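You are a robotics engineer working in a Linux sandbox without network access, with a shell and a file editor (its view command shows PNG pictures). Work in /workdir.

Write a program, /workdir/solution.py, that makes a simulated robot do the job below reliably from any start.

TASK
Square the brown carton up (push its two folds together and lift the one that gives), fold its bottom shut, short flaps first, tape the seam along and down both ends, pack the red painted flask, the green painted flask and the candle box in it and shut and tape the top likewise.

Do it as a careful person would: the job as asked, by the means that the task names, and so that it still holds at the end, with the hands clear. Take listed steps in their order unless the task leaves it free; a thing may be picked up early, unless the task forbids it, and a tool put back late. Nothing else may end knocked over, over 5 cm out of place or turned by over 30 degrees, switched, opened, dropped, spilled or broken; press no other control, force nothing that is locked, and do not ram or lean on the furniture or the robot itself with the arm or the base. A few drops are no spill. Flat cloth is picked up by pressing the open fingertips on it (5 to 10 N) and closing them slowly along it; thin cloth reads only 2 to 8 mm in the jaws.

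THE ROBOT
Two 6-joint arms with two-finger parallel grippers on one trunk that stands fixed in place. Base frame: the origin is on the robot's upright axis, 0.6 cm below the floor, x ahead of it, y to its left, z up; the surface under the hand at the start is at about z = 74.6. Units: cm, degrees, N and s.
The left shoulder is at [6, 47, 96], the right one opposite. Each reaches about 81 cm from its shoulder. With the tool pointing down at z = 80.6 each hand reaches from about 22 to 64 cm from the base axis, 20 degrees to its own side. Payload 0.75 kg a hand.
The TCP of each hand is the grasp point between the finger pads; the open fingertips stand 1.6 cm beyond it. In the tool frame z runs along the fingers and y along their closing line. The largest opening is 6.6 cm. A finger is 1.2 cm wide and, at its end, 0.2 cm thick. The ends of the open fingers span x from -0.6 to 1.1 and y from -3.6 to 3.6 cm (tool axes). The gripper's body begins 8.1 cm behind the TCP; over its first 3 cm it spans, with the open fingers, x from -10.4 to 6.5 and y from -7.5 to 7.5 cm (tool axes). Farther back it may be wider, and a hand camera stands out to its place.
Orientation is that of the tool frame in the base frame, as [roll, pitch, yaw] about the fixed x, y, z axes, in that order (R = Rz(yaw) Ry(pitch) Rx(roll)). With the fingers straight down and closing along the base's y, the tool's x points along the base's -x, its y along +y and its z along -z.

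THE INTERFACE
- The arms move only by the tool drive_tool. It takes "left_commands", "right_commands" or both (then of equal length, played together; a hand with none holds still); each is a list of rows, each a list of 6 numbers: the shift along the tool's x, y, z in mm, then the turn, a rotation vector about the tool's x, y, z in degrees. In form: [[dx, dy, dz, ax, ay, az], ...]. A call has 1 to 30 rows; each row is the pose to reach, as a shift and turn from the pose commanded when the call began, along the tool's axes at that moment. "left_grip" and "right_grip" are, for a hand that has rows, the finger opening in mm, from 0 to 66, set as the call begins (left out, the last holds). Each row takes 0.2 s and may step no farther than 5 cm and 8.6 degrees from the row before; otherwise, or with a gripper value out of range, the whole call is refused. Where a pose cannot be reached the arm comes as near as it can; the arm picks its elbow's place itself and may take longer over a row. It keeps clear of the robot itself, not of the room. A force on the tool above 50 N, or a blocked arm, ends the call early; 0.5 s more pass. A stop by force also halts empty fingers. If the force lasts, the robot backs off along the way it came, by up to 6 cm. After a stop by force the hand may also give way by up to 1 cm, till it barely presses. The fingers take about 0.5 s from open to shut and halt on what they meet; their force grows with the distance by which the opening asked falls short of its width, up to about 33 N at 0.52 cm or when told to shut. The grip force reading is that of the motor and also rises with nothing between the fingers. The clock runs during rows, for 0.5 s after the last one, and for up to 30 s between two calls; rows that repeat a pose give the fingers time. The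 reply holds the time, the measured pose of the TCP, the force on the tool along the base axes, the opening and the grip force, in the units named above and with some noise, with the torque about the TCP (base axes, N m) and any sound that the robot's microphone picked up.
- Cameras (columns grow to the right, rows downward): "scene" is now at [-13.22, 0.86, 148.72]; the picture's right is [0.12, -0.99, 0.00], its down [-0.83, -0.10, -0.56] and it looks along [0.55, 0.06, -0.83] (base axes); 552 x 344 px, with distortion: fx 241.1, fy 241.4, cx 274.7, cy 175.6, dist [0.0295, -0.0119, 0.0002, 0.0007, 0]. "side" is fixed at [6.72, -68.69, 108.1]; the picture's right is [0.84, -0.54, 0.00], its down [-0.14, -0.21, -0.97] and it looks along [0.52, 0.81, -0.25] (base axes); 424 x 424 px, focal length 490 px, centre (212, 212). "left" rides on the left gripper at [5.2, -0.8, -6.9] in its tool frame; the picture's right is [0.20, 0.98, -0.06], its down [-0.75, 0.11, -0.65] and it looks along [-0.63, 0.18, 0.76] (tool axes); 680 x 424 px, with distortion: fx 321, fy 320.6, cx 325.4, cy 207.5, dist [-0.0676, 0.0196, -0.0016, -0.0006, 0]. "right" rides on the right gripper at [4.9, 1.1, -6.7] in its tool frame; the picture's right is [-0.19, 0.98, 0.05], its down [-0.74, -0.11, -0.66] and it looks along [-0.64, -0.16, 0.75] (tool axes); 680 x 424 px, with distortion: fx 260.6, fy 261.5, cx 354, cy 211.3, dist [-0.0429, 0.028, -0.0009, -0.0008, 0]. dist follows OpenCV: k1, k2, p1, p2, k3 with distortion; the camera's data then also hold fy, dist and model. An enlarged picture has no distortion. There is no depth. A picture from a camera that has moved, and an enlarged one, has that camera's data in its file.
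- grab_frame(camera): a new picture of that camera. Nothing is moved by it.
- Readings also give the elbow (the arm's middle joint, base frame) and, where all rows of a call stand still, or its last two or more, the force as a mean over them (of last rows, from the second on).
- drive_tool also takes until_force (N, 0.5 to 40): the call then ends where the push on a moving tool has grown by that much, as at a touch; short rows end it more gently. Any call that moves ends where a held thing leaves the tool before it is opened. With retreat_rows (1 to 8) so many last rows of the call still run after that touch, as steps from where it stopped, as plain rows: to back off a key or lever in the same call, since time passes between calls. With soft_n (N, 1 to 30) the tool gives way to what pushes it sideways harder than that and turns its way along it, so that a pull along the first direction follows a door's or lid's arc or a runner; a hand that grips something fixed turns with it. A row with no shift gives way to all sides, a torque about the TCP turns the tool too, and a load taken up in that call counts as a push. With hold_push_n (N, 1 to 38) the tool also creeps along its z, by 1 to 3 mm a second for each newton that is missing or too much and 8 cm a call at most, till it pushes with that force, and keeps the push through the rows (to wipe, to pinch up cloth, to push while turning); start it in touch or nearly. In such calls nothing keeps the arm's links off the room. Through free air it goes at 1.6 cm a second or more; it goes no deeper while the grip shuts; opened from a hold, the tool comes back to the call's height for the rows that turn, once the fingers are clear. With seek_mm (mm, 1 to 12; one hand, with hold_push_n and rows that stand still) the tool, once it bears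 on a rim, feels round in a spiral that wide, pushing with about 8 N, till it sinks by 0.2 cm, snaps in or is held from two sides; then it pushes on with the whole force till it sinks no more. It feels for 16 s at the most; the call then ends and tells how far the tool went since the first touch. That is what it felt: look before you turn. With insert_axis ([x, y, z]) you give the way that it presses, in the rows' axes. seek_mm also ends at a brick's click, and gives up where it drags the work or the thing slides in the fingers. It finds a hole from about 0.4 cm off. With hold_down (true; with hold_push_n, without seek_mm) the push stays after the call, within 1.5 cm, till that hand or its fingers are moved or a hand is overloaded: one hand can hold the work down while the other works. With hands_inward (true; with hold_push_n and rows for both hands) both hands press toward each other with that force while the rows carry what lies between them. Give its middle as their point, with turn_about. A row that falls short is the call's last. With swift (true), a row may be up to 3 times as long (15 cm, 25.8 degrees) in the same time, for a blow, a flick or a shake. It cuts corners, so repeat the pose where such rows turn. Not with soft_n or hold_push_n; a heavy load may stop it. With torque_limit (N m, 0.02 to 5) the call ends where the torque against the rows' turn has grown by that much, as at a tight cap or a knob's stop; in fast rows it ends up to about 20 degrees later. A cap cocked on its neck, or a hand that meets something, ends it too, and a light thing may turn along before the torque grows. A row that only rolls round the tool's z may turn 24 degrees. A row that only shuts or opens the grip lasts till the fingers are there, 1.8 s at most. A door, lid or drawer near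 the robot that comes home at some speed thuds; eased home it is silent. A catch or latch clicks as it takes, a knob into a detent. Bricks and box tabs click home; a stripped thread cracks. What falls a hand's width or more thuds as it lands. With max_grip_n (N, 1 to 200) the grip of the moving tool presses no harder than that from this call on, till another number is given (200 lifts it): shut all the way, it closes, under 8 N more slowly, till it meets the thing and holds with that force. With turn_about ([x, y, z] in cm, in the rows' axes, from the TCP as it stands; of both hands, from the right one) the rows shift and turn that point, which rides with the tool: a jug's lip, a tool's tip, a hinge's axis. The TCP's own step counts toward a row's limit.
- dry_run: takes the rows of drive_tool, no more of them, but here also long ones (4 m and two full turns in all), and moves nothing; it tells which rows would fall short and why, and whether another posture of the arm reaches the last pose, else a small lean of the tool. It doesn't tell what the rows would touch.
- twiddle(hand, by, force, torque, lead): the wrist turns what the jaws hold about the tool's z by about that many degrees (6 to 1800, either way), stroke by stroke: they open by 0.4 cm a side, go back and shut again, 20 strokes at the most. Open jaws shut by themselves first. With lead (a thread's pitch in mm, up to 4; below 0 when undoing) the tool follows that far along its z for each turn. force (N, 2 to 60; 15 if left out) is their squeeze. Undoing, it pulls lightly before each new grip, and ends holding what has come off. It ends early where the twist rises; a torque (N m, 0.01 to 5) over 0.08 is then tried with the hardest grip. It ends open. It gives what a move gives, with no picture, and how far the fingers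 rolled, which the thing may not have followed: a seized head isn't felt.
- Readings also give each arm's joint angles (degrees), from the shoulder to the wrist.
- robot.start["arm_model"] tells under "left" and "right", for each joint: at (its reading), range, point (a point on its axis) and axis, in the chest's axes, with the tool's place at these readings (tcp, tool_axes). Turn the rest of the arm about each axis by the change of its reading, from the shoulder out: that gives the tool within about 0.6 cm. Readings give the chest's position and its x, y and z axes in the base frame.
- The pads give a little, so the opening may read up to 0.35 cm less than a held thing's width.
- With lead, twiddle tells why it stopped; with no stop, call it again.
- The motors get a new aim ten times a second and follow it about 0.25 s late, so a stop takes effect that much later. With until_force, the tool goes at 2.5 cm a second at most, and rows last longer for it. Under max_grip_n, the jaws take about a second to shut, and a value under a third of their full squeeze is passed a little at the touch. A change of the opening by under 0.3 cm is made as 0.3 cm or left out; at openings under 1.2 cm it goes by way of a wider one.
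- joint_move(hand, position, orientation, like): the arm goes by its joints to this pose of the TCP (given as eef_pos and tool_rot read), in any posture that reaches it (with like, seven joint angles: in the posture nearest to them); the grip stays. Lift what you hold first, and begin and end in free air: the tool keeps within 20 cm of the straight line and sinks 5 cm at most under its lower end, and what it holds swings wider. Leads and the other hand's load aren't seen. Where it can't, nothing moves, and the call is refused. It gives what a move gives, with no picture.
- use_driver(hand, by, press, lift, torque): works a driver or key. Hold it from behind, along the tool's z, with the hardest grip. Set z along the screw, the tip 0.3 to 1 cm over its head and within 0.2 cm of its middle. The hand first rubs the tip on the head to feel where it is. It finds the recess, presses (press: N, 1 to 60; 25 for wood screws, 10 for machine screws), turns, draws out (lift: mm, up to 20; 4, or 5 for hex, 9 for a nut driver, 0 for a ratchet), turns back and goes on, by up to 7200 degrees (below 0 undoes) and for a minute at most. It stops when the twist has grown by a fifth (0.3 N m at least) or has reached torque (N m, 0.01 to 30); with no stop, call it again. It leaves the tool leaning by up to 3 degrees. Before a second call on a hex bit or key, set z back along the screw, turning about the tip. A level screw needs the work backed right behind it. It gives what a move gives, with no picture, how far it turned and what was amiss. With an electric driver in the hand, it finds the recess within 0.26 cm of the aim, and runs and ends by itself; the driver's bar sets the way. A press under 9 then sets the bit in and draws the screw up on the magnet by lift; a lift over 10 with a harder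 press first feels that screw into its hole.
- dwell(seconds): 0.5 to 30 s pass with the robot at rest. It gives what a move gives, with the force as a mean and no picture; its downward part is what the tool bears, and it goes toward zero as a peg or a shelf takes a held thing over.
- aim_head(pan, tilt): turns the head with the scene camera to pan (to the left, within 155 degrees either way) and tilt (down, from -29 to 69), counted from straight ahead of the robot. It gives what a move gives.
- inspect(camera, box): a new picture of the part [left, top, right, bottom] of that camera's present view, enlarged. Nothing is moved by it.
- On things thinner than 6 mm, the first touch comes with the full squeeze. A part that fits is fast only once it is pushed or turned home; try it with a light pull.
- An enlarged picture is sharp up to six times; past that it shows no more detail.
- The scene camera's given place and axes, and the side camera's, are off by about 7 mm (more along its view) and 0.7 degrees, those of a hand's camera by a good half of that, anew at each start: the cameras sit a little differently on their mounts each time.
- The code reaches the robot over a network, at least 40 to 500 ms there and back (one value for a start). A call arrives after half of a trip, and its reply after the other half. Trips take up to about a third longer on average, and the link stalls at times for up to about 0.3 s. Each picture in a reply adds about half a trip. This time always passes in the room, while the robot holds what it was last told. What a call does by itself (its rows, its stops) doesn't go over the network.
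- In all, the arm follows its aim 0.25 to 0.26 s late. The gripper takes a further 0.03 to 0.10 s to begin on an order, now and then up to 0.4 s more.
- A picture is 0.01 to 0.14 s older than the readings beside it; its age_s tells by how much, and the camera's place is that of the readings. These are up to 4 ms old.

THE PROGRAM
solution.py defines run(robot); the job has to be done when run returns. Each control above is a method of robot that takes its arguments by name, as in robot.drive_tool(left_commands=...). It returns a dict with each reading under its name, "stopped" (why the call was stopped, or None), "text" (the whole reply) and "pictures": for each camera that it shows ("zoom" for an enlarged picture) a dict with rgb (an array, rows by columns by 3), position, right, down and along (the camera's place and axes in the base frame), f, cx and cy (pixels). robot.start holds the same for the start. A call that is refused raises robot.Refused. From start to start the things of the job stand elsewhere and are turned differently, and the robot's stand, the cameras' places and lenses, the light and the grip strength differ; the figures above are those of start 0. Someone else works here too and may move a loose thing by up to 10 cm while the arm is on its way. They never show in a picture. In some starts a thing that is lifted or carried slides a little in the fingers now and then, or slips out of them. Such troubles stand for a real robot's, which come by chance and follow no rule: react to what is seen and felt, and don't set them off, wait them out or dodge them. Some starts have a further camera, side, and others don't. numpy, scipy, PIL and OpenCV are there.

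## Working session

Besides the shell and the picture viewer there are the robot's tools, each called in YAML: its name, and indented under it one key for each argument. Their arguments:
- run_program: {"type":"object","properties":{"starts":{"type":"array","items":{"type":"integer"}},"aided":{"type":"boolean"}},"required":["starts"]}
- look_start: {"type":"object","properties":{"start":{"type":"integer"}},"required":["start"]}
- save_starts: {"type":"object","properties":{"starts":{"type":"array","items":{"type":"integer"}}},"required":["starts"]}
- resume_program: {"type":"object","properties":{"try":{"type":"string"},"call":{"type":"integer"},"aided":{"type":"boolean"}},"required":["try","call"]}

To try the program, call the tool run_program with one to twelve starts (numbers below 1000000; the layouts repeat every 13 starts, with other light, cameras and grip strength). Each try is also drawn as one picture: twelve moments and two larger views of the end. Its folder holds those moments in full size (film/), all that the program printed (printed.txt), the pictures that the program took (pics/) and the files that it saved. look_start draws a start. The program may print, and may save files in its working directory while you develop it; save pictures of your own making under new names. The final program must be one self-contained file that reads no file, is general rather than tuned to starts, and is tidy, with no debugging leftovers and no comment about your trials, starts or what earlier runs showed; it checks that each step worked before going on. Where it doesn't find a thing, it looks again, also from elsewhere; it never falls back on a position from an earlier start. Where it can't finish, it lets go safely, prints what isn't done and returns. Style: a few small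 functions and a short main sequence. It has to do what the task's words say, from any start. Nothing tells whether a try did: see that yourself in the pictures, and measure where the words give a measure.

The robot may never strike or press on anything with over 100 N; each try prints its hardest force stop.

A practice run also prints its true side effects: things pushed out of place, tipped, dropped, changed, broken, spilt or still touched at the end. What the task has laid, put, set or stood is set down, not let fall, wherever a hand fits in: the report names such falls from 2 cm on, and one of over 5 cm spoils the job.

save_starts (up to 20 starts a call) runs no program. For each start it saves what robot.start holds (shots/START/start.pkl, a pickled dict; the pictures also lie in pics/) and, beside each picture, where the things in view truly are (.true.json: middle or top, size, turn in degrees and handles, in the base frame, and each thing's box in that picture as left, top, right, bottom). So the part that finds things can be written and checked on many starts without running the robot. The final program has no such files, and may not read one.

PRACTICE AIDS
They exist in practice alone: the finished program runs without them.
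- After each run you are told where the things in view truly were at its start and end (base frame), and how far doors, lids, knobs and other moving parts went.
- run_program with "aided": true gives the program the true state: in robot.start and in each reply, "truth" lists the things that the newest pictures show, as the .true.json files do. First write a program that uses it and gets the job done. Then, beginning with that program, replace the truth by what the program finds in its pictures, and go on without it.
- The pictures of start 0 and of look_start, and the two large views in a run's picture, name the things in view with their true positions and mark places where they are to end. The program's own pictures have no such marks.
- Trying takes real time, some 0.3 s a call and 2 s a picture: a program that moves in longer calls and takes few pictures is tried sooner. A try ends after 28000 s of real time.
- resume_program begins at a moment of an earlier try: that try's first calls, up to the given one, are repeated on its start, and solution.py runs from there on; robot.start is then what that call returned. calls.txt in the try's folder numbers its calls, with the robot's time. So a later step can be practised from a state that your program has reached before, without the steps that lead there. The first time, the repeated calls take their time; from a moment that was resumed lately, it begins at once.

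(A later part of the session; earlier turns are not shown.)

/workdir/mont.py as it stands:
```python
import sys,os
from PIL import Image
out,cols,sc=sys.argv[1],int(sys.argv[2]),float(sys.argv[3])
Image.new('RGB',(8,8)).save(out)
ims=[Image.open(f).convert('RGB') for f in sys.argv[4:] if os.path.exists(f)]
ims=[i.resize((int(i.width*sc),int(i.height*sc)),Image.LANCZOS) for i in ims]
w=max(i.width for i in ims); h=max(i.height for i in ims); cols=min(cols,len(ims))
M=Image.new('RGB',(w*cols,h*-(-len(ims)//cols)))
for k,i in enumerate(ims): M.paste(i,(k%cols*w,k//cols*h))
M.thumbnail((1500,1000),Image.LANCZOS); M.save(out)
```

View /tmp/a.png

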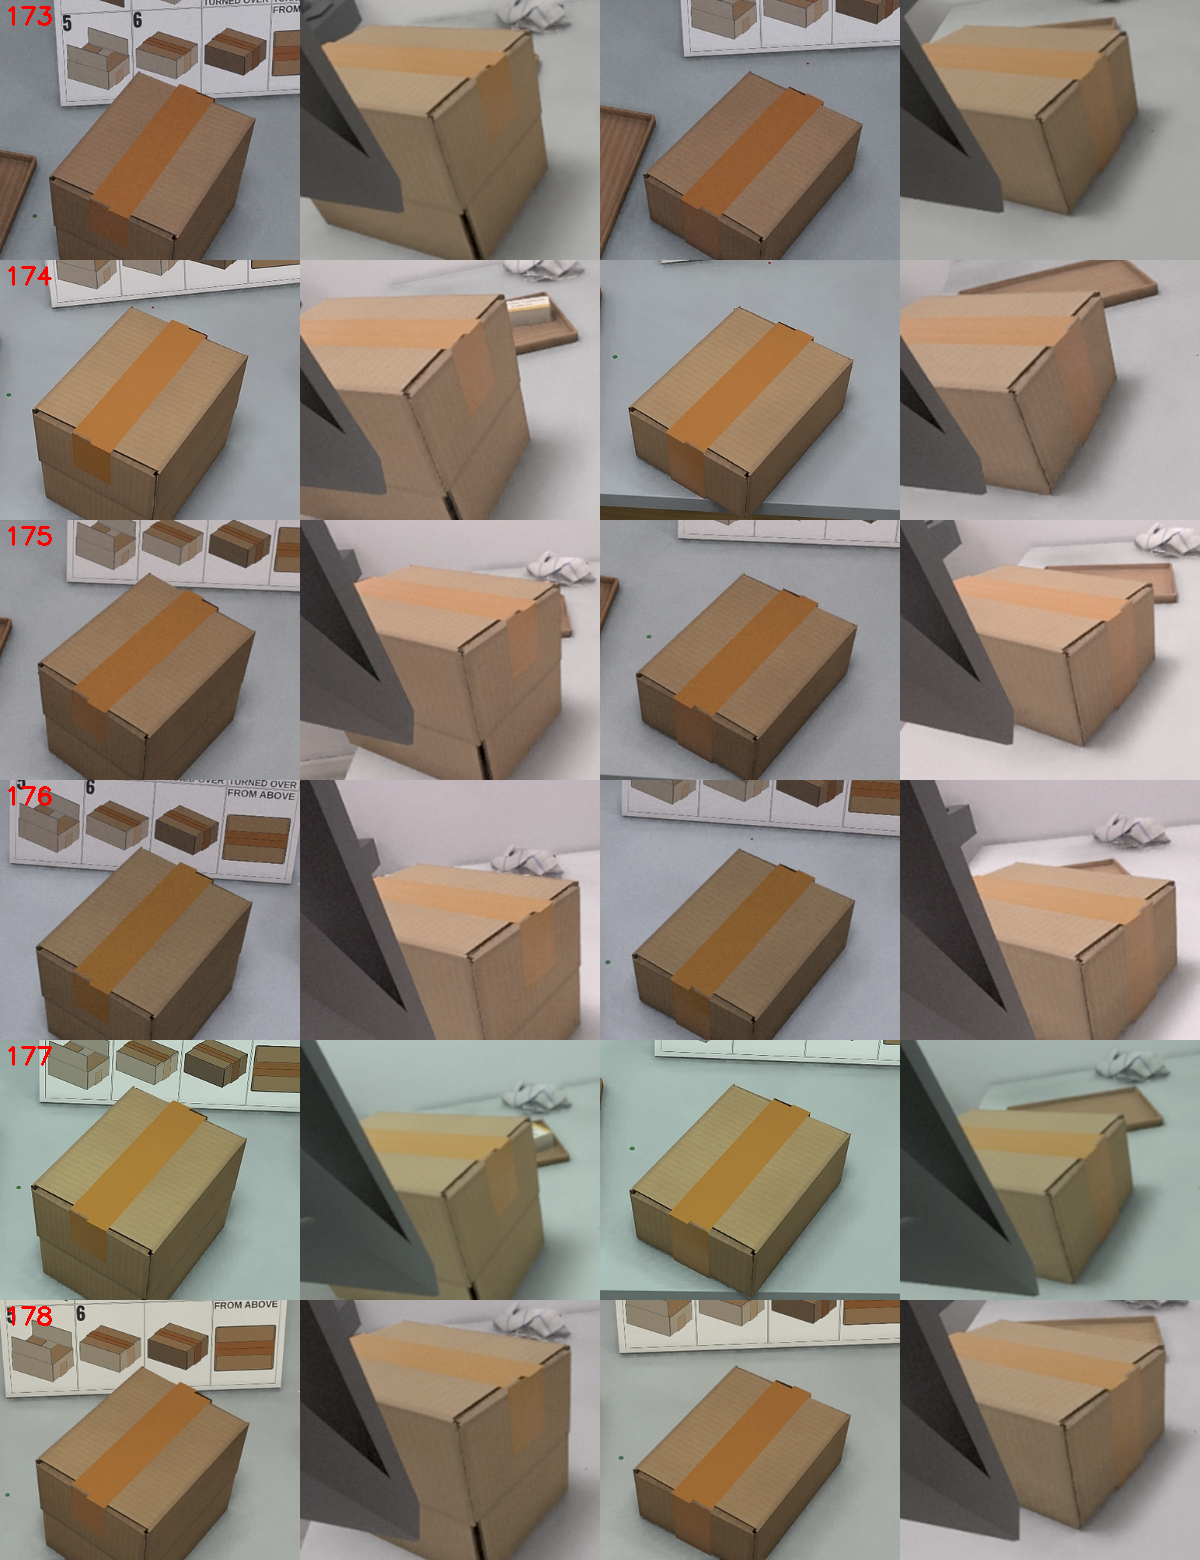

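View /tmp/b.png

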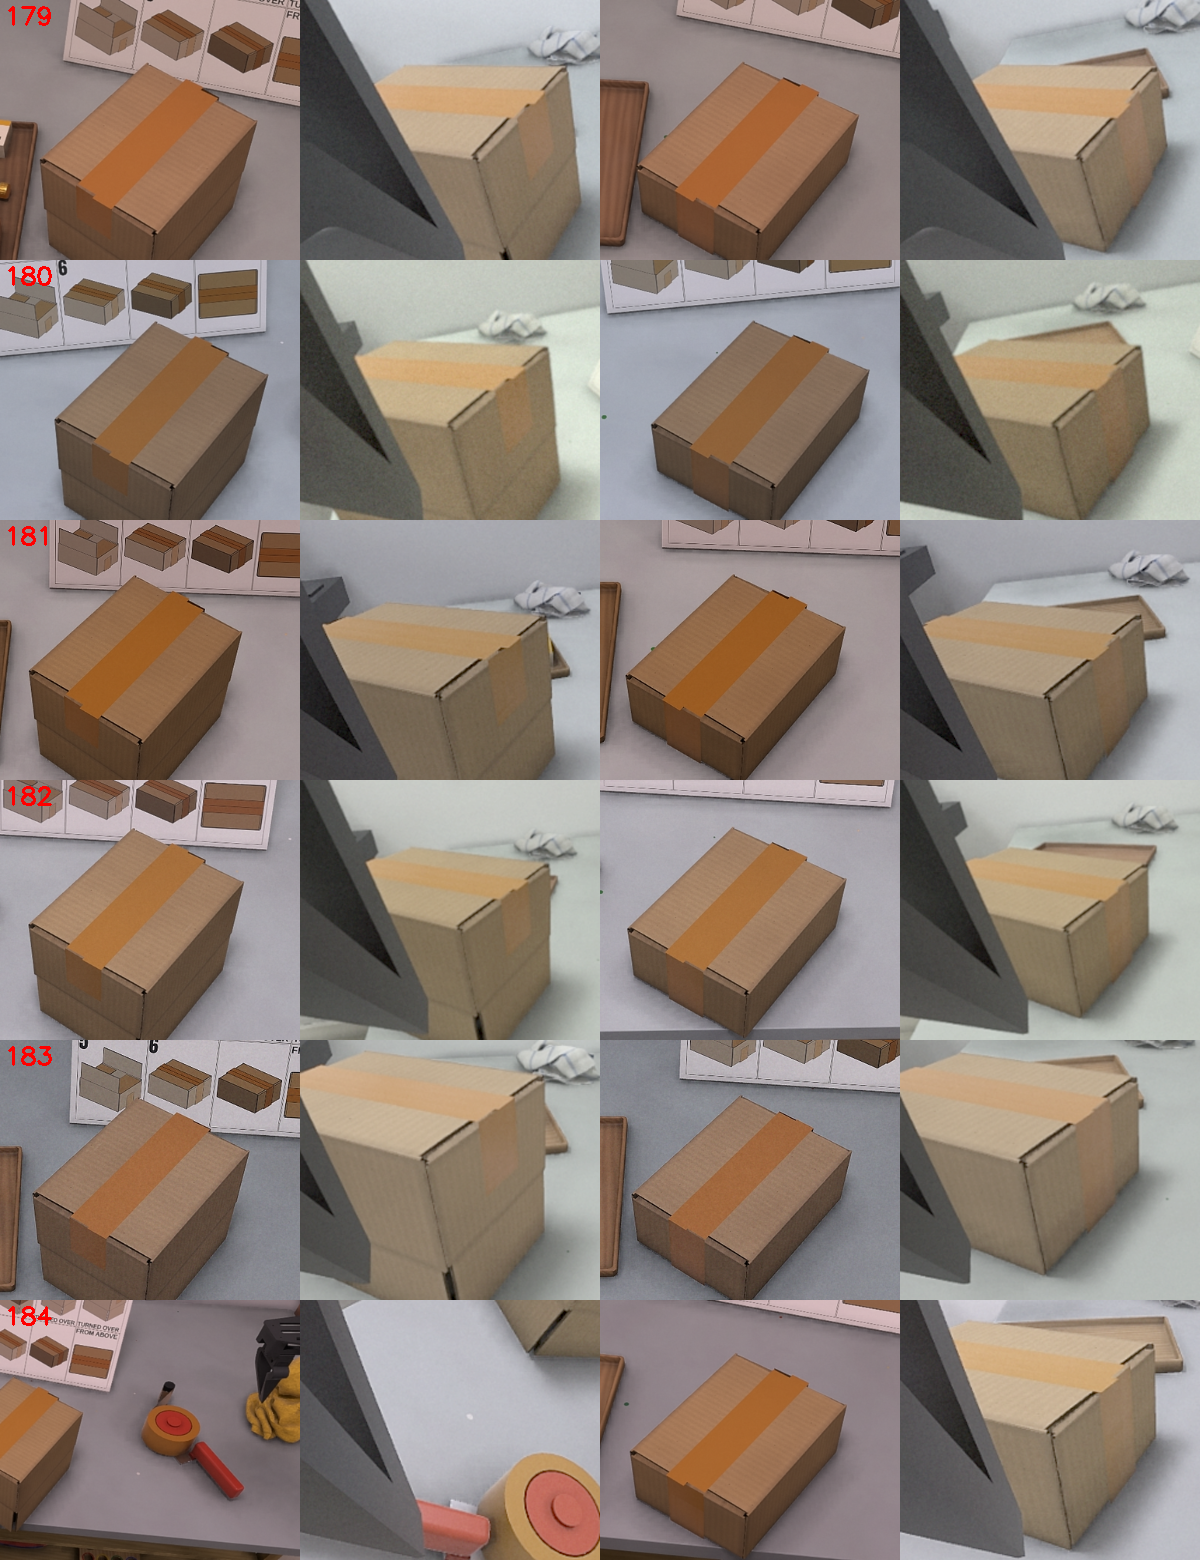

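```bash
cd /workdir && d=runs/178_start184/pics; ls $d | grep -E '^2[4-7][0-9].*png' | tr '\n' ' '; python3 mont.py /tmp/a.png 2 1.0 $(ls $d/26[0-7]_zoom.png | tail -1) $d/268_right.png; echo; grep -nE "dbg|log\(|SPY|truth|open\(|pickle|print\(|#" solution.py | cut -c1-150; tail -16 solution.py; python3 -m py_compile solution.py && cmp solution.py runs/178_start184/solution.py && echo same
```

```text
264_zoom.png 265_zoom.png 266_zoom.png 268_right.png 270_zoom.png 273_right.png 275_right.png 277_right.png 279_right.png 
12:# ---------------------------------------------------------------- geometry (cm, degrees, N)
17:TIP = 1.6  # fingertips beyond the TCP
18:HAND = [(0, 3.6, TIP), (0, -3.6, TIP), (0, 7.5, -8), (0, -7.5, -8), (6.5, 0, -7), (-12, 0, -8)]  # its outmost points
86:# ---------------------------------------------------------------- the arms
94:PLAY = np.array([.12, .84, .52, .27, .27, .25])  # how far friction leaves each joint behind
95:SAG = np.array([0, .6, .45, .65, .4, 0])  # droop for 30 cm of lever
96:STIFF = np.array([130, 400, 400, 120, 120, 15.])  # N cm a degree
159:        self.zero = np.zeros(6)  # true minus read joint angles
160:        self.play = np.zeros(6)  # side of its friction band that each joint is on
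161:        self.force = NONE  # push on the work
295:                if rows[hand][-1][0][4] * self.arm[hand].goal[4] < 0:  # only exact rows pass the straight wrist
322:            if self.at(hand)[2, 3] < self.goal(hand)[2, 3] + 1.2:  # else it bears on the table already
354:# ---------------------------------------------------------------- seeing
356:HALF = np.array([10.18, 7.68])  # the middle planes of the carton's walls
358:ON_FLAPS, ON_BOTTOM = WALL + FLAP, WALL + BOARD / 2  # height of the upper creases over the table
499:    return 1.5 * (np.log(view.rgb[..., 1] + .1) + brown(view))
700:# ---------------------------------------------------------------- squaring up
702:FLAT = .62  # the middle of the flat carton over the table
736:    lean = np.interp(flat[0, 3], [38, 52], [-22, 0])  # near the shoulder, fingers that point ahead would dig in
749:    advance = (flat[1, 3] + 19) * ramp(a, max(first, 68), 92)  # away from the tray, as the left hand leans lower
752:    r = 2.4 if first > 5 else 0  # up the wall, since fingertips in the crease get wedged as it nears square
773:def crack_open(arms, flat, hook):
812:# ---------------------------------------------------------------- folding, carrying and packing
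1012:    bent = tube @ crease @ pose(R=rot(X, -18)) @ inv(crease)  # a level hand would meet the robot's body
1101:    for k in 0, .5, 1:  # higher up, as long as the rim gets into the grip too
1141:# ---------------------------------------------------------------- taping
1143:GUN_GRIP = pose([-3.9, -1.87, -.5], rot(Y, -30) @ DOWN)  # leaning, so that the handle bears against the hand
1145:GUN_RESTS = {roll: pose(up * Z, rot(Y, -pitch) @ rot(X, roll))  # on its proper side, on either edge and upside down
1154:        self.home, self.taken = pose(), False  # where the gun belongs, and whether it has yet to go back
1155:        self.grip = GUN_GRIP  # the TCP's pose in the gun's frame
1156:        self.width = np.inf  # of the handle
1320:    orange = np.log((view.rgb[..., 0] + .02) / (view.rgb[..., 2] + .02))
1335:# ---------------------------------------------------------------- the job
1338:ITEMS = {  # shape, colour, height of its middle, width, and its place in the box
1359:        self.places, self.sizes, self.lifted = {}, dict.fromkeys(ITEMS, 0.), set()  # of the things to be packed
1370:                print(f"Trying again at {self.arms.now['time_s']:.0f} s: {trouble}.")
1424:        self.spot = pose([41, -4.5, self.flat[2, 3] - FLAT], rot(Z, 146))  # where both arms reach the box well
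1445:                crack_open(self.arms, self.flat, next(hooks))
1510:            if far > near and top < 3:  # the gun presses better on the near end, so the box is to be turned round
1538:        inward = place(inv(item), np.mean([*self.places.values()], axis=0))[1]  # away from the tray's rim
1571:        print(f"Could not begin: {trouble}. Nothing is done.")
1578:            print(f"Could not {name}: {trouble}. Not done: {', '.join(name for name, _ in steps[i:])}.")
1580:    print("The box is packed, and taped shut at the bottom and the top.")


def run(robot):
    try:
        job = Job(robot)
    except robot.Refused as trouble:
        print(f"Could not begin: {trouble}. Nothing is done.")
        return
    steps = job.steps()
    for i, (name, step) in enumerate(steps):
        try:
            job.attempt(step)
        except Failed as trouble:
            print(f"Could not {name}: {trouble}. Not done: {', '.join(name for name, _ in steps[i:])}.")
            return
    print("The box is packed, and taped shut at the bottom and the top.")
same
```

View /tmp/a.png

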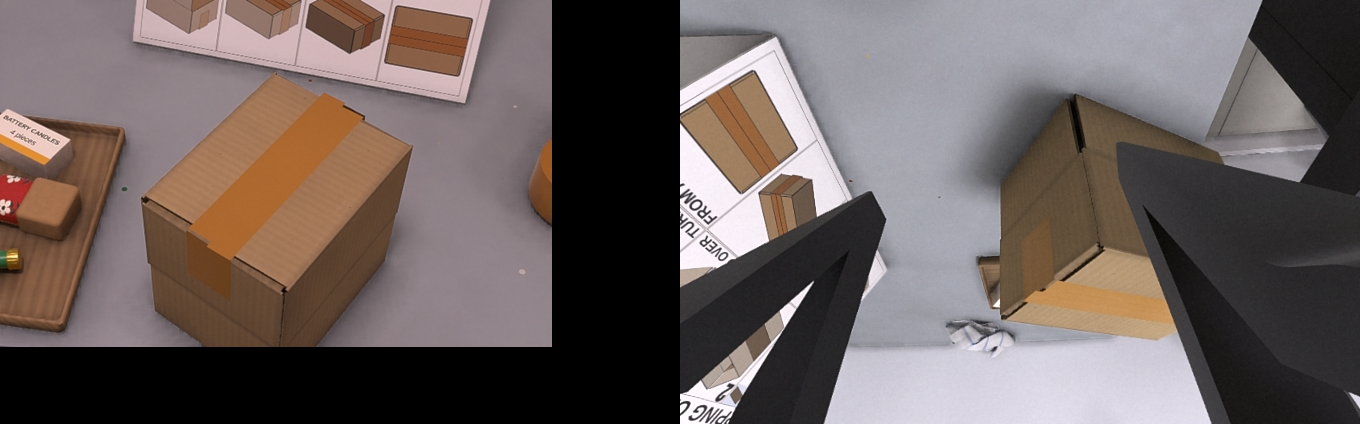

